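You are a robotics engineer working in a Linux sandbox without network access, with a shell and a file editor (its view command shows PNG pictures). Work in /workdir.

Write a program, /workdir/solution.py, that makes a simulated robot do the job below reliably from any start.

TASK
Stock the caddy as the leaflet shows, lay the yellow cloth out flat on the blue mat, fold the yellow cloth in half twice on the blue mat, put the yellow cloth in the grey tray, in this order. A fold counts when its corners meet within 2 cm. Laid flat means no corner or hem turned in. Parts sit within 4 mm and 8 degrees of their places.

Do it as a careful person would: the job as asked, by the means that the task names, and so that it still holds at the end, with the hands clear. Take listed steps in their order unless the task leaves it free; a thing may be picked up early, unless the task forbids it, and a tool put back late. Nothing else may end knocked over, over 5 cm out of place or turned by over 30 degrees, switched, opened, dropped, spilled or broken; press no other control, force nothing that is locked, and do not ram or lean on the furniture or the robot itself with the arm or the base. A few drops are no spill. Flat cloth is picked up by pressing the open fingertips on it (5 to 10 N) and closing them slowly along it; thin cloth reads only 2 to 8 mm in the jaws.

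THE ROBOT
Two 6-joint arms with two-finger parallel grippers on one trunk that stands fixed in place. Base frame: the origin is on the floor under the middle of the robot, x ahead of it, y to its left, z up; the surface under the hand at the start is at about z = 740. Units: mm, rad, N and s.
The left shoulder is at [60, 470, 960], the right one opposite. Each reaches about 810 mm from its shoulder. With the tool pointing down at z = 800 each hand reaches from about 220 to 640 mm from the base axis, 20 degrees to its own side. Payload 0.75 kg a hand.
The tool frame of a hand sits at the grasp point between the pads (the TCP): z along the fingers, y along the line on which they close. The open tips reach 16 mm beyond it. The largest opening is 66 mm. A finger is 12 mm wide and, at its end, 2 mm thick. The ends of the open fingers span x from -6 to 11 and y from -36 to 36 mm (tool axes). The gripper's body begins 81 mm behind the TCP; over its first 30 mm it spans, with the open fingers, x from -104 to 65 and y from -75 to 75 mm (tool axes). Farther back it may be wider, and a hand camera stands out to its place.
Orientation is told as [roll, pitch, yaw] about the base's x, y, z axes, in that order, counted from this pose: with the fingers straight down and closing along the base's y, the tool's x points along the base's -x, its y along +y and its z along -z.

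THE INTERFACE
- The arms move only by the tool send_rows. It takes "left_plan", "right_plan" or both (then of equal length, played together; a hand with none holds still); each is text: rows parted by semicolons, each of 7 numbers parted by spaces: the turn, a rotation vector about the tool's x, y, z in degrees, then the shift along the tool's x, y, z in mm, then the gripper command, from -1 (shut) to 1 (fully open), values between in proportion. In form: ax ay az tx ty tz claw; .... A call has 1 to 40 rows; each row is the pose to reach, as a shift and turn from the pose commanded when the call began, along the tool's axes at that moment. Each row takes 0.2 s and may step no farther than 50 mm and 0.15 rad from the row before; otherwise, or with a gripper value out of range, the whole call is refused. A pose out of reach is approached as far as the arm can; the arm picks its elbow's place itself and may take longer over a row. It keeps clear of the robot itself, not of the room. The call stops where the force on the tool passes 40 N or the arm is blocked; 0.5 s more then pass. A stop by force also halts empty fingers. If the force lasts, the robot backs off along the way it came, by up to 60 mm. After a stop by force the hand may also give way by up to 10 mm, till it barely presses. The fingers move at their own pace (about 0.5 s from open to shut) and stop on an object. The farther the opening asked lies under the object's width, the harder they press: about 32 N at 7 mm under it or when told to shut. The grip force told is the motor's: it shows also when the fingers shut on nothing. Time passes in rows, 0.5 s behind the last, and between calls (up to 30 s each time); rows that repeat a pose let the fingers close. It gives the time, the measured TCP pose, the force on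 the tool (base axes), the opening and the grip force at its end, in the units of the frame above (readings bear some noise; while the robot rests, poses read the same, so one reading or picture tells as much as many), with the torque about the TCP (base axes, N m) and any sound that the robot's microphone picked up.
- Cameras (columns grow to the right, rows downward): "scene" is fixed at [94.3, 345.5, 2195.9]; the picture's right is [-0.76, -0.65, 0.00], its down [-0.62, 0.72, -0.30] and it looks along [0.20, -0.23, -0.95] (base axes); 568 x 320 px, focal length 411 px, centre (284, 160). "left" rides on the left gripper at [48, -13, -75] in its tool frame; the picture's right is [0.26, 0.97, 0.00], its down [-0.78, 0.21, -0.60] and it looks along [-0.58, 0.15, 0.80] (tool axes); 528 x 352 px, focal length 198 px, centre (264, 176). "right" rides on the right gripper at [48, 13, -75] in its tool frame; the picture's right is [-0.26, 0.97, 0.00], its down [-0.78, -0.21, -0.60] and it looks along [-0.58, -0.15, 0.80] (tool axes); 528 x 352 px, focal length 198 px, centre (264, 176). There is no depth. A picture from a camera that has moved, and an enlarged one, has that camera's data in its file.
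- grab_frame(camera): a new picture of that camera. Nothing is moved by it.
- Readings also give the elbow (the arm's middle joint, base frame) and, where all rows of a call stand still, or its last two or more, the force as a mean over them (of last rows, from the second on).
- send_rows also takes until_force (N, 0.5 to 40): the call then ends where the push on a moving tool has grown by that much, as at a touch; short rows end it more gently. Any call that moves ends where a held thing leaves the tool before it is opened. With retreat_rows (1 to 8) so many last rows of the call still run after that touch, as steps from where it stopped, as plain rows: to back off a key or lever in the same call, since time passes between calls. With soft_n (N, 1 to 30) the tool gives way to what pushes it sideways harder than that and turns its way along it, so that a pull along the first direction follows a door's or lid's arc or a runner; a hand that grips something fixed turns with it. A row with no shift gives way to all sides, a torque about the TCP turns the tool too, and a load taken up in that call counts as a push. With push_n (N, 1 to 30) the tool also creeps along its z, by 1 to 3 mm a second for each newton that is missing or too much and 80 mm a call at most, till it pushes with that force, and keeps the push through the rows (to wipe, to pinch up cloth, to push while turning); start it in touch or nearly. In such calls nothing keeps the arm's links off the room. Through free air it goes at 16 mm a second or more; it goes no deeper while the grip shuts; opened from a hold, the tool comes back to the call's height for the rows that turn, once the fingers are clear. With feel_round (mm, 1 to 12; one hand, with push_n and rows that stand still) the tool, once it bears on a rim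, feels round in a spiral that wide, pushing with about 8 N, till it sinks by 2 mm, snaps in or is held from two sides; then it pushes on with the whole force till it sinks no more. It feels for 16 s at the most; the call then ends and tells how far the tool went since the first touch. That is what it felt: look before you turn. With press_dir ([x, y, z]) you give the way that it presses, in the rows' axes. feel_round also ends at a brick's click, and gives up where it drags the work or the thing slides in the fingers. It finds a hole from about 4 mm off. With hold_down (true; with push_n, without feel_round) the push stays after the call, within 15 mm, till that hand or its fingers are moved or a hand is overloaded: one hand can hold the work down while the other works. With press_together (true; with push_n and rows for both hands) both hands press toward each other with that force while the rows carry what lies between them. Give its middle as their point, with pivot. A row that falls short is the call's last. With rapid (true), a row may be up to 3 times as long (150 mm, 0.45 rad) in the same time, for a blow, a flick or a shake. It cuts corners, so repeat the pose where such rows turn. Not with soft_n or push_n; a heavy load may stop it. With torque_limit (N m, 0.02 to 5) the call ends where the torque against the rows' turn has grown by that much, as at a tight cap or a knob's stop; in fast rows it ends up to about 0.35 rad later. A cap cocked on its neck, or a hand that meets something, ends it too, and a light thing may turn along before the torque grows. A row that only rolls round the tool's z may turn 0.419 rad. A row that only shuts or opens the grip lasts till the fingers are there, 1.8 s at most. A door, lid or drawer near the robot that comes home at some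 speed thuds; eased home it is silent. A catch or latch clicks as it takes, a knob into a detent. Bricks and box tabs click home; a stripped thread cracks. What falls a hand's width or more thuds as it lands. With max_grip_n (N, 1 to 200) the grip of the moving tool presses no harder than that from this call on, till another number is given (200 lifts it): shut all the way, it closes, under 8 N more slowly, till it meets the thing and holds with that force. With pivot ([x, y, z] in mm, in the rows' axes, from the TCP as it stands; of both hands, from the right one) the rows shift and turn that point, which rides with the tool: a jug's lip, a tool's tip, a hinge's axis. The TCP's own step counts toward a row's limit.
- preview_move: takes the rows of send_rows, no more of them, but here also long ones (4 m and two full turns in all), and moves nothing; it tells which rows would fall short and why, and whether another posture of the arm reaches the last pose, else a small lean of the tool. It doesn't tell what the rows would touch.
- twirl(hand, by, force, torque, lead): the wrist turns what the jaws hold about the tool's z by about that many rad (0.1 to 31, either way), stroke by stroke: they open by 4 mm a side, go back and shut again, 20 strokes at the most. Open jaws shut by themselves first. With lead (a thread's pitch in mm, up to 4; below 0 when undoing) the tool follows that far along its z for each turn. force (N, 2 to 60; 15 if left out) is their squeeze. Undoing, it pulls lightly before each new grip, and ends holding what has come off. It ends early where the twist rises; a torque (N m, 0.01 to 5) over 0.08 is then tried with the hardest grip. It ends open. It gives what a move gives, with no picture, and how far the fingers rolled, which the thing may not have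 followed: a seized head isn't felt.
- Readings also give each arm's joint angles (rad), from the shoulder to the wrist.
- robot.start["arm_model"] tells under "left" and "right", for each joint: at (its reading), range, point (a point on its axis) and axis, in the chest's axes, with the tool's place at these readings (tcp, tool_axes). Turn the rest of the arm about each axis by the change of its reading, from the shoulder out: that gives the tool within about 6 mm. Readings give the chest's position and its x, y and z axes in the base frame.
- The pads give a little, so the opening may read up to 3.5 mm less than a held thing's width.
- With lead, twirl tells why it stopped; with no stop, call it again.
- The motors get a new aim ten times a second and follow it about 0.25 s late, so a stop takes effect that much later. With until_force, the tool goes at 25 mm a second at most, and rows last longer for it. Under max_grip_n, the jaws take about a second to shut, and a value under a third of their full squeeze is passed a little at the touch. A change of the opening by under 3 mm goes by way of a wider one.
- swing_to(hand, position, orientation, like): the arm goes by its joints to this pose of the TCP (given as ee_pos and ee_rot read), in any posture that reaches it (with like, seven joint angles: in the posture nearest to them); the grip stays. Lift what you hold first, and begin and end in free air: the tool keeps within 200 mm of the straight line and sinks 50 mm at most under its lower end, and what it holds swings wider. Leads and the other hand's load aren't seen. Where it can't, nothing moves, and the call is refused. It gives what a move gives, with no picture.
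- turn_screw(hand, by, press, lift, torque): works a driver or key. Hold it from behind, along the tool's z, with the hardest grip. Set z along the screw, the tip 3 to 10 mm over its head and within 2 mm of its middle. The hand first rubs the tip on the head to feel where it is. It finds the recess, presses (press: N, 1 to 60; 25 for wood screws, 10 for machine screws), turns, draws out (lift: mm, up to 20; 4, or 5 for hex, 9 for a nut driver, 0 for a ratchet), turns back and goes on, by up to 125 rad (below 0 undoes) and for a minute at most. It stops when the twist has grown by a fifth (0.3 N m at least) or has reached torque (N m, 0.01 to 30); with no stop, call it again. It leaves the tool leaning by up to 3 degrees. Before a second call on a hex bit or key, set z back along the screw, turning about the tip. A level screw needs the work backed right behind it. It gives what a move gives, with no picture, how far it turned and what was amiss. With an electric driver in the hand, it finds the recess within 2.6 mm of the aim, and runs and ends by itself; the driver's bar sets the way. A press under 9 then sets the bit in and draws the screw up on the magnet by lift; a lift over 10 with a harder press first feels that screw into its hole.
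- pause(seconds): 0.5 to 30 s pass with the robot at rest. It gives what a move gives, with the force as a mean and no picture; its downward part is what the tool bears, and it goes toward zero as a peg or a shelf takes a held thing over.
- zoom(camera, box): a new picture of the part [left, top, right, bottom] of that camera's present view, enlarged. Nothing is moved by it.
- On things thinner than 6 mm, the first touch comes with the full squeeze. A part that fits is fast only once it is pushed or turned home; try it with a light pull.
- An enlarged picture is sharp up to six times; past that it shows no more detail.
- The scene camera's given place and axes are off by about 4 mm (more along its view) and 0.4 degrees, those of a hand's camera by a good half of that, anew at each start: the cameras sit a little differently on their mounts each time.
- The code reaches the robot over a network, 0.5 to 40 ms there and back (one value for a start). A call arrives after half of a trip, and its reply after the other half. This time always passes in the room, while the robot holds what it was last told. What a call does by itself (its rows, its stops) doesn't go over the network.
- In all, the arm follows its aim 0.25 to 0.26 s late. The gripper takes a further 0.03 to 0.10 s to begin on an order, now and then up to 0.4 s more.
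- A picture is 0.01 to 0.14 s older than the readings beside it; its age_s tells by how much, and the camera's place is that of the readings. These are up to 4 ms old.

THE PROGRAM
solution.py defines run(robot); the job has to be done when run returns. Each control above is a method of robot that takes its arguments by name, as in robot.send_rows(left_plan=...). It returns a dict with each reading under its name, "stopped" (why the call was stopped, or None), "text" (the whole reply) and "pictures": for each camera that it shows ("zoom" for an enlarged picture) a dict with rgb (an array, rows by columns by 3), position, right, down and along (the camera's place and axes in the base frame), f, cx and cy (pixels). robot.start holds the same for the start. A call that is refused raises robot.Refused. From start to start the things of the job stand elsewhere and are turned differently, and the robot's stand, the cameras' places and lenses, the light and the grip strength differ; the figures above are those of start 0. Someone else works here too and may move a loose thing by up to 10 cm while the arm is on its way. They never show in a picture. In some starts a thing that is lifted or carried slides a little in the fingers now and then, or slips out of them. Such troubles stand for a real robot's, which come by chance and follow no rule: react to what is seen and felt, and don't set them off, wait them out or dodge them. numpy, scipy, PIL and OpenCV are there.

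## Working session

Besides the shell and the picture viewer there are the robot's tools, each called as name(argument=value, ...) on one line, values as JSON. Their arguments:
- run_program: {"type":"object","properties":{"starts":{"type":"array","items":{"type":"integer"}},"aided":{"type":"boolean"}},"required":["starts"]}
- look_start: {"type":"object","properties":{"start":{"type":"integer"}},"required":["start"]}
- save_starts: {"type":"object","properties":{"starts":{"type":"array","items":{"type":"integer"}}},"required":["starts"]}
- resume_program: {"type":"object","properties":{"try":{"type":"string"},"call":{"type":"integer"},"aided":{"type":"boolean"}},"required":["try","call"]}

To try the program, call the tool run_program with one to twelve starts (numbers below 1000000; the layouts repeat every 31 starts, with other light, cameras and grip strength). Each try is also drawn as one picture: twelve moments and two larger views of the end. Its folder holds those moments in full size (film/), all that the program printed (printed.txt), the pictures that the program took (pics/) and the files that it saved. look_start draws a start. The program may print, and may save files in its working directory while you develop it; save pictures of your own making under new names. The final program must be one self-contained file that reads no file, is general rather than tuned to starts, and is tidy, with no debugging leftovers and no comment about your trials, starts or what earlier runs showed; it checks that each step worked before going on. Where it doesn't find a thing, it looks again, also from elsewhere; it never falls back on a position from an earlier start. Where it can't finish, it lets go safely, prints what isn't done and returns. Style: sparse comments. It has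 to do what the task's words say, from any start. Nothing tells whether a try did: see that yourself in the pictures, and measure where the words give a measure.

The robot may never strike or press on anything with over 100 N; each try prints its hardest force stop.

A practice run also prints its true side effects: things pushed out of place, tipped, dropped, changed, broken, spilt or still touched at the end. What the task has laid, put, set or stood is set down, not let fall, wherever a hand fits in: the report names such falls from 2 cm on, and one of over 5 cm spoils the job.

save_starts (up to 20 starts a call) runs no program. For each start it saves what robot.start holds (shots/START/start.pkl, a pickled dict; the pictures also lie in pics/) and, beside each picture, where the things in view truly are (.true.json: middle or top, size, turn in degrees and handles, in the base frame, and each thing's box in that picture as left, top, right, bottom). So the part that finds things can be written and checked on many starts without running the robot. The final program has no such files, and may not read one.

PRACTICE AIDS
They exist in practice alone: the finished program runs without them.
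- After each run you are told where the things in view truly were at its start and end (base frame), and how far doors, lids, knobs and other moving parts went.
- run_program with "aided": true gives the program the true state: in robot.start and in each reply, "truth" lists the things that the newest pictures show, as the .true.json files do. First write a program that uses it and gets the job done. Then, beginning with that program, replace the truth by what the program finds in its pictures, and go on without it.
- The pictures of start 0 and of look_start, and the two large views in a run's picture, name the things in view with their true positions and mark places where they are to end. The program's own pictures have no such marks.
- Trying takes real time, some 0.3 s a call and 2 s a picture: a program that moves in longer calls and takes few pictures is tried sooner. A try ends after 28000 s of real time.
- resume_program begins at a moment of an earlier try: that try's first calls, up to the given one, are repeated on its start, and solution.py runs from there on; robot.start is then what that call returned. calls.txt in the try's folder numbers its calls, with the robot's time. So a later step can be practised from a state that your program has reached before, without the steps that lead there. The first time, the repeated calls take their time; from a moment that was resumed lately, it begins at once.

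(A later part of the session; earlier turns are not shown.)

```bash
cd /workdir && ls && wc src/*.py && cat src/fold.py
```

```text
__pycache__
an1.py
an10.py
an11.py
an12.py
an13.py
an2.py
an2b.py
an3.py
an3b.py
an4.py
an5.py
an6.py
an7.py
an8.py
an9.py
build.sh
cal1.pkl
cc.py
cc2.py
cl.py
cl2.py
cu.py
dev.py
dg.py
dry.py
e.py
ed.py
ex.sh
f1.py
fd.py
fl.py
g1.py
hg.py
hs.py
hv.py
kfit.py
last.sh
lib.py
mid.py
mont.py
nd.py
nip.py
pc.py
pics
pst.py
q.py
rk.py
rp.py
rp2.py
runs
shots
sl.py
solution.py
src
st.py
st.sh
start0
t.py
t2.py
tops.py
tp.py
tt.sh
up.py
v
   586   4219  33602 src/cloth.py
   465   3216  26298 src/cloth_072.py
   490   3365  27474 src/cloth_076.py
   538   3643  29859 src/cloth_079.py
   569   3996  32130 src/cloth_089.py
   392   2120  15631 src/core.py
    27    228   1569 src/core0.py
    20     47    976 src/exp1.py
     8     10    395 src/exp10.py
     9     15    337 src/exp11.py
    50    123   3282 src/exp12.py
    16     28    926 src/exp13.py
    15     37    983 src/exp14.py
    11     16    671 src/exp15.py
    20     52   1478 src/exp16.py
    11     18    711 src/exp17.py
    11     16    472 src/exp18.py
    17     30    947 src/exp19.py
    18     48    934 src/exp2.py
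    26     46   1491 src/exp20.py
    22     55   1035 src/exp21.py
    22     49   1364 src/exp22.py
    48    160   3043 src/exp23.py
    23     40   1137 src/exp24.py
    35     64   1701 src/exp25.py
    32     65   1742 src/exp26.py
     6     10    163 src/exp3.py
    17     36    745 src/exp4.py
    16     56   1059 src/exp5.py
    10     11    312 src/exp6.py
    45    129   2901 src/exp7.py
    23     53   1447 src/exp8.py
    33     94   2232 src/exp9.py
    33     93   1643 src/expl.py
   132   1002   8015 src/fold.py
   174   1327  10552 src/fold_072.py
    97    830   6401 src/fold_076.py
   107    879   6964 src/fold_079.py
   132    996   7987 src/fold_089.py
   114    886   6999 src/fold_old.py
   119    601   5396 src/job.py
  1962  12075  97503 src/keep070.py
    85    608   5164 src/logger.py
   212   1166  10417 src/stock.py
   542   3342  26023 src/vision.py
  7340  45900 392111 total


# ---------------------------------------------------------------- folding

HALF = 141.


class Flap:
    """The held half of a fold, with the corners it is to land on and the wings that the jaws leave beside them.

    Both are told for the left hand first. `away` points from the corners to the crease."""

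    def __init__(self, arms, corners, wings, away, share):
        self.arms, self.corners, self.wings, self.away, self.share = arms, np.array(corners), wings, away, share
        self.span = norm(np.subtract(*(tips(arm.goal)[:2] for arm in arms)))

    def paths(self, *track):
        """The fingertips' points for a track of (distance from the corners, height)."""
        chord = self.corners[0] - self.corners[1]
        across, spare = unit(chord), norm(chord) - self.span - sum(self.wings)
        away = perp(across) * np.sign(perp(across) @ self.away)
        right = self.corners[1] + (self.wings[1] + self.share * spare) * across
        return {arm: [at(right + s * across + on * away, MAT_TOP + z) for on, z in track]
                for arm, s in zip(self.arms, (self.span, 0))}


class Folder(Spreader):

    def sight_corners(self, flap, within):
        """See where the corners of the half that lies on the mat are, by what all three cameras show of its edges."""
        away, middle = flap.away, flap.corners.mean(0) + HALF / 2 * flap.away
        views = [self.world.zoom('scene', at(middle, TABLE) + ring(12) * 220)] + [self.world.look(h) for h in HANDS]
        shape = Shape(views, middle, 220)
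        show(self, shape, True)  # DEV
        if not shape.found or len(shape.facing(-away)) < 40:
            note('corners NONE')
            return
        point, across = line_through(shape.facing(-away))
        places, misses = (flap.corners - point) @ across, {}
        for k, side in enumerate(unit(flap.corners - flap.corners[::-1])):
            edge = shape.facing(side) - point
            edge = edge[abs(edge @ away - 45) < 40]
            if len(edge) > 15:
                misses[k] = np.median(edge[(edge @ away).argsort()[:45]] @ across) - places[k]
        usual = np.mean(list(misses.values()) or 0)
        seen = point + np.outer(places + [misses.get(k, usual) for k in (0, 1)], across)
        note('corners', seen.round().tolist(), 'guess', flap.corners.round(), len(shape.facing(-away)), list(misses))
        if norm(seen - flap.corners).max() < within:
            flap.corners = seen

    def land(self, flap, lag, within, upright):
        """Cloth that is lowered while it is carried on as far stays where it lands, and ends `lag` beyond that slope's foot."""
        for heights, within in (([80], within), ([50, 25], 22)):
            state(self.world, self.arms, 'mid')  # DEV
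            self.body.correct(*self.arms, share=.6)
            self.sight_corners(flap, within)
            if not self.lead(flap.paths(*((z + lag, z) for z in heights)), upright=upright, level=-flap.away, speed=80):
                return False
        state(self.world, self.arms, 'end'); keep(end=([a.tool for a in self.arms], flap.away, flap.corners, dict(PAR)))  # DEV
        return True

    @staticmethod
    def wings(shape, plan):
        return np.array([abs(grip.ways[0] @ (shape.corner(k) - grip.xy)) for k, (grip, _) in zip((1, 2), plan.values())])

    def first_fold(self, shape, extra):
        """Hang the cloth by its near hem, trail its lower half to the left and lay the held half back on it."""
        plan = self.plan_pinch(shape.hem_grips(*shape.ends[1:3], extra))
        if not (plan and self.pinch(plan, 9 + 2 * extra)):
            return
        state(self.world, plan, 'up')  # DEV
        middle, angle = self.site(polygon(DIAGONALS * [HALF, SIDE + 20] / 2), [(np.pi / 2 + a, c) for a, c in SLIGHT_TURNS],
                                  [[(-40, 175), (50, -120)], [(70, -130), (-50, 185)]])
        away, length, lag = toward(angle), SIDE - 28, PAR['lag1'] + .8 * extra + 10 * (PAR['mode'] == 'B')
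        corners = [middle - HALF / 2 * away + s * SIDE / 2 * perp(away) for s in (1, -1)]
        flap = Flap(self.arms, corners, self.wings(shape, plan) + [3, -3], away, .5)
        turn = wrap(heading(perp(away)) - heading(np.subtract(*(grip.xy for grip, _ in plan.values()))))
        if (self.hoist(dict.fromkeys(plan, at(middle - (25 + HALF / 2) * away, MAT_TOP + length + 28)), turn)
                and self.lead(flap.paths((-17, length + 12), (55, length - 28), (110, length - 80), (160, 130), (HALF, 111)), speed=100)
                and self.land(flap, lag, 90, True)):
            self.settle(plan, -away, 25 + lag, False, 3.5)
        self.put_down(plan)

    def has_both_layers(self, way):
        """A lower layer that is not caught either props the jaws open or stays lying behind the fingertips."""
        arm = self.body.right
        xy, classes = plan_view(self.world.look(arm.side), tips(arm.tool)[:2] - 23 * way, 14)
        behind = classes[abs((tips(arm.tool)[:2] - xy) @ way - 23) < 4]
        note('layers', arm.gap, (behind == YELLOW).sum(), (behind > 0).sum(), len(behind))
        return arm.gap < 5.6 and (behind == YELLOW).sum() <= .5 * (behind > 0).sum()

    def second_fold(self, shape, extra):
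        """Take both layers at the strip's near end and turn them over onto its far end."""
        way, lag = unit([1, -1, -1, 1] @ shape.quad), PAR['lag2'] + .8 * extra
        plan = self.plan_pinch([shape.edge_grip(shape.ends[1] + 16, way, 31 + extra, 2.2, .15, 2),
                                shape.edge_grip(shape.ends[2] - 18, way, 31 + extra, 2.2, .15, 3)])
        if not (plan and self.pinch(plan, 9 + 2 * extra)):
            return
        state(self.world, plan, 'up'); note('gaps', [a.gap for a in plan])  # DEV
        flap = Flap(self.arms, [shape.corner(0), shape.corner(3)], self.wings(shape, plan), -way, 0)
        if not self.has_both_layers(way):
            note('PUT BACK')
            self.settle(plan, -way, 31 + extra, False, 3.6)
        elif (self.lead(flap.paths((222, 46), (186, 80), (150, 112), (131, 119)), upright=False, speed=100)
              and self.land(flap, lag, 35, False)):
            self.settle(plan, way, 25 + lag, True, 6.5)
        self.put_down(plan)

    def into_tray(self, shape, crease):
        """Take the folded cloth by its last crease and draw it, crease first, over the rim. Where the crease then faces."""
        arm, tray = self.body.right, self.world.tray
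        outward, way = (max((toward(angle + k * np.pi / 2) for k in range(4)), key=lambda d: d @ aim)
                        for angle, aim in ((shape.angle, crease), (tray.yaw, tray.xy - self.world.mat.xy)))
        i = (unit(shape.points - shape.middle) @ outward).argmax()
        grip, turn = shape.edge_grip(i, -outward, 32, 2.2, .15, spare=14), wrap(heading(way) - heading(outward))
        spins = [(wrap(attitude(T)[0] - arm.bearing(grip.xy)), T) for T, _ in self.pinch_options(arm, grip)]
        options = [T for spin, T in spins if abs(spin + turn + arm.bearing(grip.xy) - arm.bearing(tray.xy)) < 2.3]
        if not options or not self.pinch({arm: (grip, options[0])}, 16):
            return crease
        state(self.world, [arm], 'up')  # DEV
        reach, yaw = tips(arm.goal)[:2] - shape.middle, attitude(arm.goal)[0]
        gate = tray.xy - np.clip((tray.xy - shape.middle) @ way, 0, 215) * way
        ahead, left = turned(reach, turn), norm(tray.xy - gate)
        if self.lead({arm: [at(shape.middle + t * (gate - shape.middle) + turned(reach, t * turn), MAT_TOP + 18 + 16 * t ** 3)
                            for t in np.arange(1, 9) / 8]}, turn, speed=90):
            state(self.world, [arm], 'gate')  # DEV
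            self.lead({arm: [at(tray.xy + ahead + (6 - share * left) * way, MAT_TOP + z)
                             for share, z in ((.85, 50), (.4, 50), (.2, 38), (0, 20))]}, speed=70)
        state(self.world, [arm], 'laid')  # DEV
        crease = turned(outward, attitude(arm.goal)[0] - yaw)
        self.release([arm])
        return crease
```

```bash
cd /workdir && cat src/cloth.py
```

```text
# ---------------------------------------------------------------- the cloth

SIDE = 280.
WING = 22
PRESS = 13.
SLIGHT_TURNS = [(angle, 60 * abs(angle)) for angle in np.arange(-.3, .31, .1)]
DIAGONALS = np.array([[1., 1.], [-1., 1.], [-1., -1.], [1., -1.]])


def turned(points, angle):
    return np.asarray(points, float) @ rot(0, 0, angle)[:2, :2].T


def polygon(corners):
    return np.linspace(corners, np.roll(corners, 1, 0), 6, endpoint=False).reshape(-1, 2)


def line_through(points):
    """A point on the line that fits them, and its direction."""
    return cv2.fitLine(np.float32(points), cv2.DIST_L1, 0, .01, .01).reshape(2, 2).astype(float)[::-1]


def plan_view(view, middle, half):
    """The bench points of a millimetre grid and their colour classes, 0 where they are hidden."""
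    steps, world = np.arange(-half, half), view.world
    xy = np.stack(np.meshgrid(steps, steps), -1) + np.round(middle)
    classes = view.read(view.classes, view.project(np.dstack([xy, np.full(xy.shape[:2], MAT_TOP + 3)])))
    for thing in [world.caddy] + world.parts:
        shade = shadow(view.pose()[:3, 3], apply(thing.pose, thing.hull(3)))
        cv2.fillConvexPoly(classes, cv2.convexHull(np.int32(shade - xy[0, 0])), 0)
    return xy, classes


def shadow(eye, X):
    return eye[:2] + (X - eye)[:, :2] * (eye[2] - TABLE) / np.maximum(eye[2] - X[:, 2:], 5)


class Shape:
    """The cloth's outline on the bench, anticlockwise, a point each millimetre."""

    def __init__(self, views, middle, half):
        classes = 0
        for view in views:
            xy, shown = plan_view(view, middle, half)
            classes = np.where((classes == 0) | (shown & GROUND > 0), shown, classes)
        self.rgb = views[0].read(views[0].rgb, views[0].project(np.dstack([xy, 0 * shown + MAT_TOP + 3])))  # DEV
        mask = np.uint8((classes == YELLOW) & (xy[..., 0] > PLINTH[0] - 46))
        mask = cv2.morphologyEx(mask, cv2.MORPH_CLOSE, np.ones((3, 3), np.uint8))
        contours = cv2.findContours(mask, cv2.RETR_EXTERNAL, cv2.CHAIN_APPROX_NONE)[0]
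        contour = max(contours, key=cv2.contourArea, default=None)
        self.origin, self.area = xy[0, 0], 0 if contour is None else cv2.contourArea(contour)
        self.found = self.area > 5000
        if not self.found:
            return
        self.mask = cv2.fillPoly(0 * mask, [contour], 1)
        u, v = contour[::-1, 0].T
        unseen = cv2.dilate(np.pad(np.uint8(classes == 0)[1:-1, 1:-1], 1, constant_values=1), np.ones((7, 7), np.uint8))
        self.hidden = xy[v, u][unseen[v, u] > 0]
        points = np.mean([np.roll(np.c_[u, v], k, 0) for k in range(-2, 3)], 0) + self.origin
        run = np.r_[0, np.cumsum(norm(np.diff(points, axis=0)))]
        self.points = np.array([np.interp(np.arange(run[-1]), run, c) for c in points.T]).T
        middle, _, angle = cv2.minAreaRect(np.float32(self.points))
        self.middle, self.angle = np.array(middle), wrap(np.radians(angle), np.pi / 2)
        self.ends = (self.points @ turned(DIAGONALS, self.angle).T).argmax(0)
        self.quad = self.points[self.ends]
        self.sides = norm(np.roll(self.quad, -1, 0) - self.quad)

    def point(self, i):
        return self.points[np.asarray(i) % len(self.points)]

    def facing(self, outward):
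        """The outline's points in plain view that lie on the side that faces this way."""
        points = self.points[self.inward(np.arange(len(self.points)), 8) @ outward < -.9]
        if len(self.hidden) and len(points):
            points = points[cKDTree(self.hidden).query(points)[0] > 5]
        return points[points @ outward > (self.points @ outward).max() - 45]

    def corner(self, k):
        """Where the two sides at a corner would meet."""
        i, along = self.ends[k], np.arange(30, 115)
        (p, u), (q, v) = line_through(self.point(i - along)), line_through(self.point(i + along))
        return p + u * ((q - p) @ perp(v)) / (u @ perp(v)) if abs(u @ v) < .6 else self.middle

    def recess(self, k):
        return norm(self.points - self.corner(k)).min()

    def covers(self, xy):
        u, v = np.moveaxis(np.clip(np.int32(xy - self.origin), 0, len(self.mask) - 1), -1, 0)
        return self.mask[v, u] > 0

    def inward(self, i, span=22):
        return turned(unit(self.point(i + span) - self.point(i - span)), np.pi / 2)

    def angles(self, span):
        """The inner angle at each point in degrees, between the points that far before and after it."""
        after, before = (np.roll(self.points, k, 0) - self.points for k in (-span, span))
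        return np.degrees(heading(before.T) - heading(after.T)) % 360

    def vertices(self):
        angles = (self.angles(12) + self.angles(25) + self.angles(45)) / 3
        least = np.min([np.roll(angles, k) for k in range(-15, 16)], 0)
        return np.flatnonzero((angles == least) & (angles < 150))

    def corner_grip(self, i, extra=0.):
        """A narrow pinch takes the top layer alone. Squeezed on the bias, cloth shears instead of rising."""
        angle, inward = self.angles(35)[i], self.inward(i)
        xy = self.point(i) + (np.interp(angle, [45, 80, 105, 130], [17, 17, 17, 15]) + extra) * inward
        opening = min(OPEN, np.interp(angle, [125, 145], [30, 56]) + 2 * extra)
        if 70 < angle < 135:
            return Grip(self, xy, [turned(inward, a) for a in (-.8, .8)], opening)
        return Grip(self, xy, [inward], opening, 1.2)

    def edge_grip(self, i, inward, deep, thickness, slack=.3, erect=1., spare=9.):
        """One finger stands on the bench before the edge; the other, raised by the cloth, gathers it from `deep` within."""
        return Grip(self, self.point(i) + (deep - spare) / 2 * inward, [perp(inward)], deep + spare, slack, thickness * inward, erect)

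    def hem_grips(self, i, j, extra=0.):
        inward = perp(unit(self.point(j - WING) - self.point(i + WING)))
        if PAR['mode'] == 'B':
            return [Grip(self, self.point(k) + (22 + extra / 2) * inward, [perp(inward)], 33 + extra, .3) for k in (i + PAR['wing'] + int(extra), j - PAR['wing'] - int(extra))]
        return [self.edge_grip(k, inward, 29 + extra, 1.6) for k in (i + WING + int(extra), j - WING - int(extra))]

    def rucks(self):
        """About how many millimetres a hem is turned in or rucked up."""
        corners = np.array([self.corner(k) for k in range(4)])
        return max((SIDE - 4 - norm(corners - np.roll(corners, 1, 0)).min()) / 2, 1.5 * (SIDE - 3 - self.area ** .5))

    def flaw(self):
        return max(self.rucks(), *map(self.recess, range(4)))

    def hem_likeness(self, i, j):
        """How much the outline from i on to j looks like one whole hem between two corners."""
        chord = self.point(j) - self.point(i)
        between = self.point(np.arange(i, j if j > i else j + len(self.points))) - self.point(i)
        bulge = (between @ -perp(unit(chord))).max()
        short = SIDE - 8 - norm(chord)
        angles = self.angles(25)[[i, j]]
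        corners = .3 + .7 * np.exp(-((angles - 90) / np.where(angles > 90, 22, 45)) ** 2)
        return np.exp(-(short / (45 if short > 0 else 18)) ** 2 - (bulge / 30) ** 2) * corners.prod()


class Grip:
    """Where and how wide the fingertips take the cloth; they close across one of `ways`, give or take `slack`."""

    def __init__(self, shape, xy, ways, opening, slack=.45, step=np.zeros(2), erect=1.):
        self.shape, self.xy, self.ways, self.opening = shape, xy, ways, opening
        self.slack, self.step, self.erect = slack, step, erect

    @property
    def slide(self):
        """How the hand moves as it shuts. On several layers the inner finger stays put, lest it draw the top one."""
        return at(unit(self.step) * self.opening / 2, 0) if norm(self.step) > 2 else -2 * UP


def attitude(T, turn=0.):
    """The tool's yaw and its lean as a level rotation vector, after a further turn about the upright."""
    lean = unit(np.cross(-UP, T[:3, 2])) * np.arccos(np.clip(-T[2, 2], -1, 1))
    return np.array([heading(rot(-lean) @ T[:3, 1]) - np.pi / 2 + turn, *turned(lean[:2], turn)])


def posed(fingertips, angles):
    return drawn_back(pose(fingertips, rot(*angles[1:], 0) @ rot(0, 0, angles[0]) @ DOWN), TIP)


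def above(plan, height):
    return {arm: [shifted(T, height * UP)] for arm, (_, T) in plan.items()}


class Handler(Worker):
    """Pinches, carries and lays cloth."""

    def __init__(self, body, world):
        super().__init__(body, world)
        self.arms = [body.left, body.right]

    def out_of_sight(self, arm, area):
        """A pose in which the arm hides little of these bench points from the scene camera."""
        eye = np.array(self.body.robot.start['pictures']['scene']['position'])

        def cost(T):
            hidden = cKDTree(shadow(eye, np.vstack(arm.shape(T, OPEN)))).query(area)[0] < 45
            return hidden.sum() + norm(T[:3, 3] - arm.goal[:3, 3]) / 200

        places = [arm.shoulder[:2] + distance * toward(np.sign(arm.shoulder[1]) * turn)
                  for turn in np.arange(0, 1.3, .3) for distance in (270, 400, 520)]
        return min((arm.pointing(at(xy, HIGH - 40)) for xy in places if -760 < xy[1] < 850), key=cost)

    def see(self, middle=None, half=290):
        """The cloth's shape, from the scene camera and, where that does not show it from above, from the hands."""
        world, middle = self.world, self.world.mat.xy if middle is None else middle
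        area = middle + np.mgrid[-1:1:11j, -1:1:11j].reshape(2, -1).T * (half - 90)
        self.travel_all({arm: self.out_of_sight(arm, area) for arm in self.arms})
        for wider in (0, 110, 330):
            views = [world.zoom('scene', at(middle, TABLE) + ring(12) * (half + wider))]
            shape = Shape(views, middle, half + wider)
            if shape.found and norm(shape.points - middle).max() < half + wider - 6:
                break
        if unit(views[0].pose()[:3, 3] - at(middle, TABLE))[2] < .6:
            views = []
        for arm in self.arms[::-1]:
            if not (views and shape.found) or len(shape.hidden) > 3:
                out = ((shape.hidden.mean(0) if views else shape.middle) if shape.found else middle) - arm.shoulder[:2]
                p = at(arm.shoulder[:2] + unit(out) * np.clip(norm(out) - 20, 260, 490), HIGH + 20)
                back = arm.goal
                self.travel(arm, arm.pointing(p, lean=-.2), opening=OPEN)
                views.append(world.look(arm.side))
                shape = Shape(views, middle, half + wider)
                self.travel(arm, back)
        show(self, shape)  # DEV
        if not shape.found:
            raise Failed('the yellow cloth was not found')
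        return shape

    @staticmethod
    def apart(poses, gap):
        a, b = (np.vstack(arm.shape(T, gap, 1)) for arm, T in poses.items())
        return cKDTree(a).query(b, distance_upper_bound=60)[0].min()

    def touching(self, grip, yaw, lean):
        z = self.world.ground(grip.xy) + max(10 * np.sin(lean), -6 * np.sin(lean)) + norm(grip.step) / 2
        tilt = rot(at(-perp(grip.step) / grip.opening, 0))
        return drawn_back(pose(at(grip.xy, z), tilt) @ leaning((0, 0, 0), yaw, lean), TIP)

    def pinch_options(self, arm, grip):
        """Poses with both fingertips on the bench that close across the grip, cheapest first."""
        options, bearing = [], arm.bearing(grip.xy)
        offs, leans = np.arange(-grip.slack, grip.slack + .01, .15), np.arange(-.8, .81, .1)
        for way, side, off, lean in itertools.product(grip.ways, (0, np.pi), offs, leans):
            spin = wrap(heading(way) + side + off - bearing)
            T = self.touching(grip, bearing + spin, lean)
            room = arm.reaches(T) and arm.joints(T)[4] > .4 and self.room(arm, T, grip.opening)
            if room > 5:
                options.append((T, 4 * abs(off) + 14 * off ** 2 + abs(spin) + (spin / 2) ** 6 + max(22 - room, 0) / 4
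                                + grip.erect * (3 * abs(lean) + 10 * lean ** 2)))
        return sorted(options, key=lambda o: o[1])

    def plan_pinch(self, grips):
        """The cheapest way to take the grips, as {arm: (grip, pose)}, with the hands clear of each other."""
        if len(grips) == 1:
            choices = [(cost, {arm: (grips[0], T)}) for arm in self.arms for T, cost in self.pinch_options(arm, grips[0])[:1]]
            return min(choices, key=lambda c: c[0], default=(0, None))[1]
        best, plan = np.inf, None
        for pair in (grips, grips[::-1]):
            chord = unit(pair[0].xy - pair[1].xy)
            options = [self.pinch_options(arm, grip) for arm, grip in zip(self.arms, pair)] if chord[1] > -.3 else [[]]
            if not all(options):
                continue
            left, right = ([cKDTree(np.vstack(arm.shape(T, grip.opening, 1))) for T, _ in own]
                           for arm, grip, own in zip(self.arms, pair, options))
            costs = np.add.outer(*([cost for _, cost in own] for own in options))
            for i, j in zip(*np.unravel_index(costs.argsort(None)[:6000], costs.shape)):
                if costs[i, j] < best and not left[i].count_neighbors(right[j], 26):
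                    best, plan = costs[i, j], {arm: (grip, own[k][0]) for arm, grip, own, k in zip(self.arms, pair, options, (i, j))}
        if plan: note('plan', best, [(a.side, g.xy.round().tolist(), int(np.degrees(wrap(heading(T[:, 1]) - heading(perp(g.ways[0])), np.pi))), int(np.degrees(np.arccos(-T[2, 2] * .99999))), int(g.opening)) for a, (g, T) in plan.items()])  # DEV
        return plan

    def unmoved(self, arm, grip, tolerance):
        """Whether the hand's camera shows the cloth where the scene camera did."""
        xy, classes = plan_view(self.world.look(arm.side), grip.xy, 70)
        wrong = np.uint8(np.where(grip.shape.covers(xy), classes & GROUND > 0, classes == YELLOW))
        note('unmoved', cv2.distanceTransform(wrong, cv2.DIST_L2, 3).max())
        return cv2.distanceTransform(np.pad(wrong, 1), cv2.DIST_L2, 3).max() < tolerance

    def nip(self, plan):
        """Press the open fingertips on the cloth and close them slowly."""
        body, opening = self.body, max(grip.opening for grip, _ in plan.values())
        body.follow(above(plan, 28), speed=80, opening=opening)
        body.correct(*plan)
        body.follow(above(plan, 2), speed=60)
        body.press({arm: [(arm.goal, force, opening) for force in (PRESS / 2, PRESS, PRESS)] for arm in plan})
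        shares = [*np.linspace(0, 1, min(10, int(opening / 3.7)))[1:], 1]
        forces = {arm: PRESS - np.clip(.7 * (arm.force[2] - 19), 0, 8) for arm in plan}
        if not body.press({arm: [(shifted(arm.goal, t * grip.slide), forces[arm], (1 - t) * opening) for t in shares]
                           for arm, (grip, _) in plan.items()}):
            note('STOPPED', body.reply['stopped'])
            body.jaws(plan, 0, 3, sink=1.)
        for arm in plan:
            arm.goal = shifted(arm.goal, (arm.tool[2, 3] - arm.goal[2, 3]) * UP)
< truncated lines 281-341 >
...s, way, [(0, 0, 17, 0, 0), (-1, 0, 10, 0, 0), (-2, 0, thickness + 2, 0, 0), (-2, 0, thickness, 4, 0), (-2, 0, thickness, 8, 0), (-2, 0, thickness, 8, 0)]
                       + [(o / 2 - 3, 0, thickness, 8, o) for o in (4, 8, 12, 16, 20, 24, 24)] + [(9, 0, z, 0, 24) for z in (20, 45)])
        else:
            if PAR['mode'] == 'E':
                self.trace(spots, way, [(-1, 0, 18, 0, 0), (-2, 0, 11, 0, 0)])
            self.release(arms)
        state(self.world, arms, 'let go')  # DEV
        for within, apart in ((28, 0), (13, 8)):
            self.trace(spots, way, [(ahead - within - back * run, apart, z, force, 4) for back, z, force in (
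                (.5, 50, 0), (1, 46, 0), (1, 32, 0), (.5, 20, 0), (0, 10, 0), (0, thickness, 5), (0, thickness, 10),
                (0, thickness, 10), (0, 20, 0), (0, 45, 0))])
            state(self.world, arms, 'dabbed')  # DEV

    def steer(self, paths, wanted, level=None):
        """Poses along the fingertips' paths, as near to the wanted attitudes as reach and room allow."""
        def strain(arm, off):
            T = posed(paths[arm][k], wanted[arm][k] + off)
            q, others = arm.joints(T), {**poses, arm: T}
            roll = rolls[arm] + wrap(q[5] - rolls[arm])
            excess = [(norm(drawn_back(T, WRIST)[:3, 3] - arm.shoulder) - REACH + 8) / 2, 20 * (.42 - q[4]),
                      20 * (q[4] - 1.9), 20 * (abs(q[3]) - 1.85), 20 * (abs(roll) - 2.8), (22 - self.room(arm, T, 20)) / 3,
                      (MAT_TOP + 16 - np.vstack(arm.shape(T, 20, 0)[2:])[:, 2].min()) / 3,
                      (30 - self.apart(others, 20)) / 4 if len(paths) > 1 else 0]
            if level is not None:
                slope = T[2, 1] * np.sign(T[:2, 1] @ level)
                excess += [-20 * slope, 5 * (slope - .05)]
            return np.square(np.maximum(excess, 0)).sum() + 4 * norm(off) ** 2 + 8 * norm(off - before[arm]) ** 2

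        offs, ways = {}, {arm: [] for arm in paths}
        for arm in paths:
            offs[arm] = wrap(attitude(arm.goal) - wanted[arm][0])
        for k in range(len(next(iter(paths.values())))):
            before, rolls = dict(offs), {arm: arm.joints([arm.goal, *way][-1])[5] for arm, way in ways.items()}
            poses = {arm: posed(paths[arm][k], wanted[arm][k] + offs[arm]) for arm in paths}
            for step, arm in itertools.product((.24, .16, .1, .06, .03), paths):
                offs[arm] = min(offs[arm] + step * np.r_[np.zeros((1, 3)), np.eye(3), -np.eye(3)],
                                key=lambda off: strain(arm, off))
                poses[arm] = posed(paths[arm][k], wanted[arm][k] + offs[arm])
            for arm in paths:
                ways[arm].append(arm.within_reach(poses[arm]))
        note('steer room', [int(min(self.room(a, T, 20) for T in w)) for a, w in ways.items()], 'apart', min(self.apart(dict(zip(ways, Ts)), 20) for Ts in zip(*ways.values())) if len(ways) > 1 else '', 'short', [int(max(norm(tips(T) - p) for T, p in zip(w, paths[a]))) for a, w in ways.items()], 'end', [np.degrees(a).astype(int).tolist() for a in offs.values()])
        return ways

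    def lead(self, paths, turn=0., upright=True, wanted=None, level=None, **options):
        """Lead the fingertips through these points, turning by `turn` in all. False if the cloth got away."""
        wanted = wanted or {arm: [attitude(arm.goal, turn * (k + 1) / len(path)) * [1, not upright, not upright]
                                  for k in range(len(path))] for arm, path in paths.items()}
        done = self.body.follow(self.steer(paths, wanted, level), **options)
        if not done: note('STOPPED', self.body.reply['stopped'], self.body.reply['text'][:150])  # DEV
        return done and self.holding(paths)

    def hoist(self, goals, turn, upright=True):
        """Raise the cloth, and turn it as it goes, till the fingertips are at their goals."""
        now = {arm: tips(arm.goal) for arm in goals}
        begin, end = np.mean(list(now.values()), 0), np.mean(list(goals.values()), 0)
        shares = np.arange(1, 8) / 7
        return self.lead({arm: [begin + (end - begin) * [t ** 2, t ** 2, min(1, 1.25 * t)]
                                + rot(0, 0, turn * t ** 1.5) @ (p - begin) for t in shares]
                          for arm, p in now.items()}, turn, upright, speed=200, rest=3)

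    def stretch(self, most):
        """Part the hands until the cloth between them is taut, and ease it again; how far apart they then are."""
        left, right = (tips(arm.goal) for arm in self.arms)
        middle, along, span, lags = (left + right) / 2, unit(left - right), norm(left - right), []

        def part():
            self.lead({arm: [middle + s * along * span / 2] for arm, s in zip(self.arms, (1, -1))}, speed=60)
            return norm(np.subtract(*(tips(arm.tool) for arm in self.arms)))

        while span < most and self.holding(self.arms):
            span = min(span + 14, most)
            lags.append(span - part())
            if lags[-1] > min(*lags, 2) + 9:
                span -= lags[-1] + 6
                part()
                break
        note('stretch', span, np.array(lags))
        return span

    def shake(self, arms):
        self.body.play({arm: [(shifted(arm.aim, [-back, 0, 0]), arm.opening) for back in (80, 0, 90, 0, 70, 10, 35, 10, 0, 0, 0)]
                        for arm in arms}, rapid=True)
        note('shake', 1, self.body.reply['stopped'])

    def lay(self, ends, way, length, run):
        """Trail the hanging cloth along `way`, touching down over `run`, till the fingertips are just above their ends."""
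        track = [(47 - run - length, length + 14), (47 - length, length - 28),
                 *((lead - share * length, share * length) for lead, share in ((21, .7), (23, .45), (24, .25))), (0, 24)]
        paths = {arm: [at(end + s * way, MAT_TOP + z) for s, z in track] for arm, end in ends.items()}
        return (self.lead({arm: [(tips(arm.goal) + path[0]) / 2 + 10 * UP, path[0] + 15 * UP] for arm, path in paths.items()}, speed=160)
                and self.lead(paths, speed=130))

    def put_down(self, arms):
        """Bring whatever the hands still hold down to the mat, and let go."""
        high = [arm for arm in arms if tips(arm.goal)[2] > MAT_TOP + 36]
        holders = [arm for arm in high if arm.grips]
        if high: note('PUT DOWN', [(a.side, a.gap) for a in high])  # DEV
        for arm in high:
            if not arm.grips:
                self.release([arm])
                self.travel(arm, arm.pointing(at(arm.shoulder[:2] + [300, 0], HIGH)))
        if holders:
            middle = np.mean([tips(arm.goal) for arm in holders], 0)
            track = [at(self.world.mat.xy + [-60, -30], middle[2]), at(self.world.mat.xy + [70, -50], MAT_TOP + 25)]
            self.lead({arm: [p + tips(arm.goal) - middle for p in np.linspace(*track, 4)] for arm in holders})
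        shut = [arm for arm in arms if arm.opening < 3]
        if shut:
            self.release(shut)


class Spreader(Handler):
    def __init__(self, body, world):
        super().__init__(body, world)
        self.centre, self.angle = self.site(polygon(DIAGONALS * SIDE / 2), SLIGHT_TURNS,
                                            [[(130, 130 * s), (-190, 130 * s)] for s in (1, -1)])
        self.held = []

    def site(self, rim, angles, wrists, strict=1.):
        """The middle and turn for cloth with this rim: on the mat, clear of caddy and tray, these wrists in reach."""
        world, steps, choices = self.world, np.arange(-150, 151, 6), []
        middles = np.stack(np.meshgrid(steps, steps), -1).reshape(-1, 1, 2) + world.mat.xy
        for angle, cost in angles:
            xy = middles + turned(rim, angle)
            cost = (cost + 3 * strict * np.maximum(world.mat.beyond(xy).max(1) + 18, 0)
                    + np.maximum(90 - world.caddy.beyond(xy).min(1), 0) ** 2 / 60
                    + np.maximum(35 - world.tray.beyond(xy).min(1), 0) ** 2 / 20 + norm(middles[:, 0] - [400, -30]) / 30)
            for arm, places in zip(self.arms, wrists):
                xy = middles + turned(places, angle)
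                cost += (np.maximum(norm(xy - arm.shoulder[:2]) - 550, 0) ** 2 / 400
                         + np.maximum(PLINTH[0] + 64 - xy[..., 0], 0) ** 2 / 60
                         + np.maximum(70 - world.caddy.beyond(xy), 0) ** 2 / 100).sum(1)
            choices.append((cost.min(), middles[cost.argmin(), 0], angle))
        note('site', *min(choices, key=lambda c: c[0]))
        return min(choices, key=lambda c: c[0])[1:]

    def trail(self, plan):
        """Lift the cloth by one point, shake it and lay it out on the mat behind that point."""
        (arm,), length = plan, 1.33 * SIDE
        way = unit([.45, -1]) if arm is self.body.right else unit([1, .25])
        end = self.centre + way * (205 if arm is self.body.right else 185)
        turn = np.clip(wrap(heading(-way) - heading(sum(plan[arm][0].ways))), -1.5, 1.5)
        self.held = [end]
        if self.hoist({arm: at(self.centre + [20, -20], MAT_TOP + length + 30)}, turn):
            self.shake(plan)
            self.lay({arm: end}, way, length, 55)

    def spread(self, plan, most, inward, overturn):
        """Lift the cloth by two points, draw it taut, shake it and lay it on the mat.

        Held by a hem it trails on its inward side or, to bring tucks out from under it, on the other."""
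        chord, mat = np.subtract(*(grip.xy for grip, _ in plan.values())), self.world.mat
        if inward is None:
            end, angle = self.site(polygon([(0, 200), (-230, 0), (0, -200)]), SLIGHT_TURNS, [[(0, 185)], [(0, -185)]], .1)
            way = toward(angle)
        else:
            angle = self.angle
            way = toward(angle) * np.sign(perp(chord) @ inward) * (-1 if overturn else 1)
            end = self.centre + way * (SIDE / 2 - 28)
        along = perp(toward(angle))
        if self.hoist(dict.fromkeys(plan, at([self.centre[0] + 15, end[1]], MAT_TOP + SIDE + 60)), wrap(heading(along) - heading(chord))):
            span = self.stretch(most)
            length = np.interp(span, [150, 250, 370], [SIDE + 25, SIDE - 14, .75 * SIDE]) if most else SIDE - 28
            first = mat.xy[0] - 205 if way[0] > 0 else min(mat.xy[0] + 160, 600)
            ends = {arm: end + s * along * span / 2 for arm, s in zip(self.arms, (1, -1))}
            self.held = list(ends.values())
            if self.holding(plan):
                self.shake(plan)
                if self.lay(ends, way, length, np.clip(abs(end[0] - first) - length + 47, 45, 130)) and not most:
                    self.settle(plan, way, 24 + 10 * (PAR["mode"] == "B"), overturn)

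    def moves(self, shape, weights):
        """What is worth lifting, the most promising first: a hem, a long chord or a single tip, and its outline points."""
        rated, share, vertices = [], shape.area / SIDE ** 2, shape.vertices()
        fresh = {i: weights['held'] if any(norm(shape.point(i) - p) < 60 for p in self.held) else 1 for i in vertices}
        for i, j in itertools.permutations(vertices, 2):
            span = norm(shape.point(i) - shape.point(j))
            if share > .36:
                rated.append((shape.hem_likeness(i, j) * fresh[i] * fresh[j], 'hem', [i, j]))
            if i < j and span > 240 and share < .72:
                rated.append((.1 * span / 400, 'chord', [i, j]))
        for i in vertices:
            merit = 300 + norm(shape.point(i) - shape.middle) - shape.angles(25)[i]
            rated.append((merit * fresh[i] / (8e3 if share < .72 else 8e4), 'tip', [i]))
        rated.sort(key=lambda move: -move[0] * weights[move[1]])
        note('moves', [(round(float(r[0]), 2), r[1], int(norm(shape.point(r[2][0]) - shape.point(r[2][-1])))) for r in rated[:3]], list(weights.values()))
        return [move[1:] for move in rated]

    def next_move(self, shape, weights, misses):
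        extra, wide, moves = min(5 * misses, 12), shape.area > .72 * SIDE ** 2, self.moves(shape, weights)
        for kind, points in moves[misses // 2:] + moves:
            if kind == 'hem' and wide:
                plan = self.plan_pinch(shape.hem_grips(*points, extra))
            else:
                plan = self.plan_pinch([shape.corner_grip(i, extra + 3 * (kind == 'tip')) for i in points])
            if plan:
                inward = perp(np.subtract(*shape.point(points[::-1]))) if kind == 'hem' else None
                return kind, plan, (0 if wide else 1.35 * SIDE, inward)
        for xy in np.linspace(shape.quad, shape.points.mean(0)[None], 6)[1:].reshape(-1, 2):
            plan = shape.covers(xy) and self.plan_pinch([Grip(shape, xy, [toward(shape.angle), perp(toward(shape.angle))], 36 + 2 * extra)])
            if plan:
                return 'tip', plan, (0, None)
        raise Failed('the hands cannot get at the cloth')

    def well_placed(self, shape):
        return (self.world.mat.beyond(shape.quad).max() < 4 and abs(shape.angle) < .4
                and self.plan_pinch(shape.hem_grips(*shape.ends[1:3])))

    def smooth_corners(self, shape):
        blunt = [k for k in range(4) if shape.recess(k) > 7]
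        for k in blunt:
            self.stroke(shape, shape.corner(k), unit(shape.corner(k) - shape.middle), max(40, 2 * shape.recess(k) + 14))
        return self.see() if blunt else shape

    def flatten(self, shape):
        best, misses, near_flat, lays = 0, 0, 0, 0
        for _ in range(PAR['rounds']):
            tell_flaw(self, shape)  # DEV
            limit = min(7 + 1.5 * near_flat, 14)
            if shape.rucks() < limit + 5 and self.well_placed(shape):
                before = shape  # DEV
                shape = self.smooth_corners(shape)
                if shape is not before: note('DO', 'stroke'); tell_flaw(self, shape)  # DEV
                if shape.flaw() < limit + 1:
                    return shape
            if not .65 * best < shape.area < min(1.1 * best, .75 * SIDE ** 2):
                best, weights = shape.area, dict(hem=1., chord=1., tip=1.)
            overturn = lays % 2 == 1
            vary(overturn)  # DEV
            weights['held'] = 2 if overturn else .45 if lays else .7
            kind, plan, how = self.next_move(shape, weights, misses)
            if not self.pinch(plan, 60 if misses else 22):
                misses += 1
            else:
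                wide = kind == 'hem' and not how[0]
                note('DO', kind + ('F' * int(overturn) + PAR['mode'] if wide else 'n' * (kind == 'hem')))
                misses, near_flat = 0, near_flat + (shape.rucks() < 25)
                weights[kind] *= .3
                if kind == 'tip':
                    best = 0
                    self.trail(plan)
                else:
                    self.spread(plan, *how, wide and overturn)
                lays = lays + 1 if wide else 0
                self.put_down(plan)
            shape = self.see()
        raise Failed('the cloth could not be laid flat')
```

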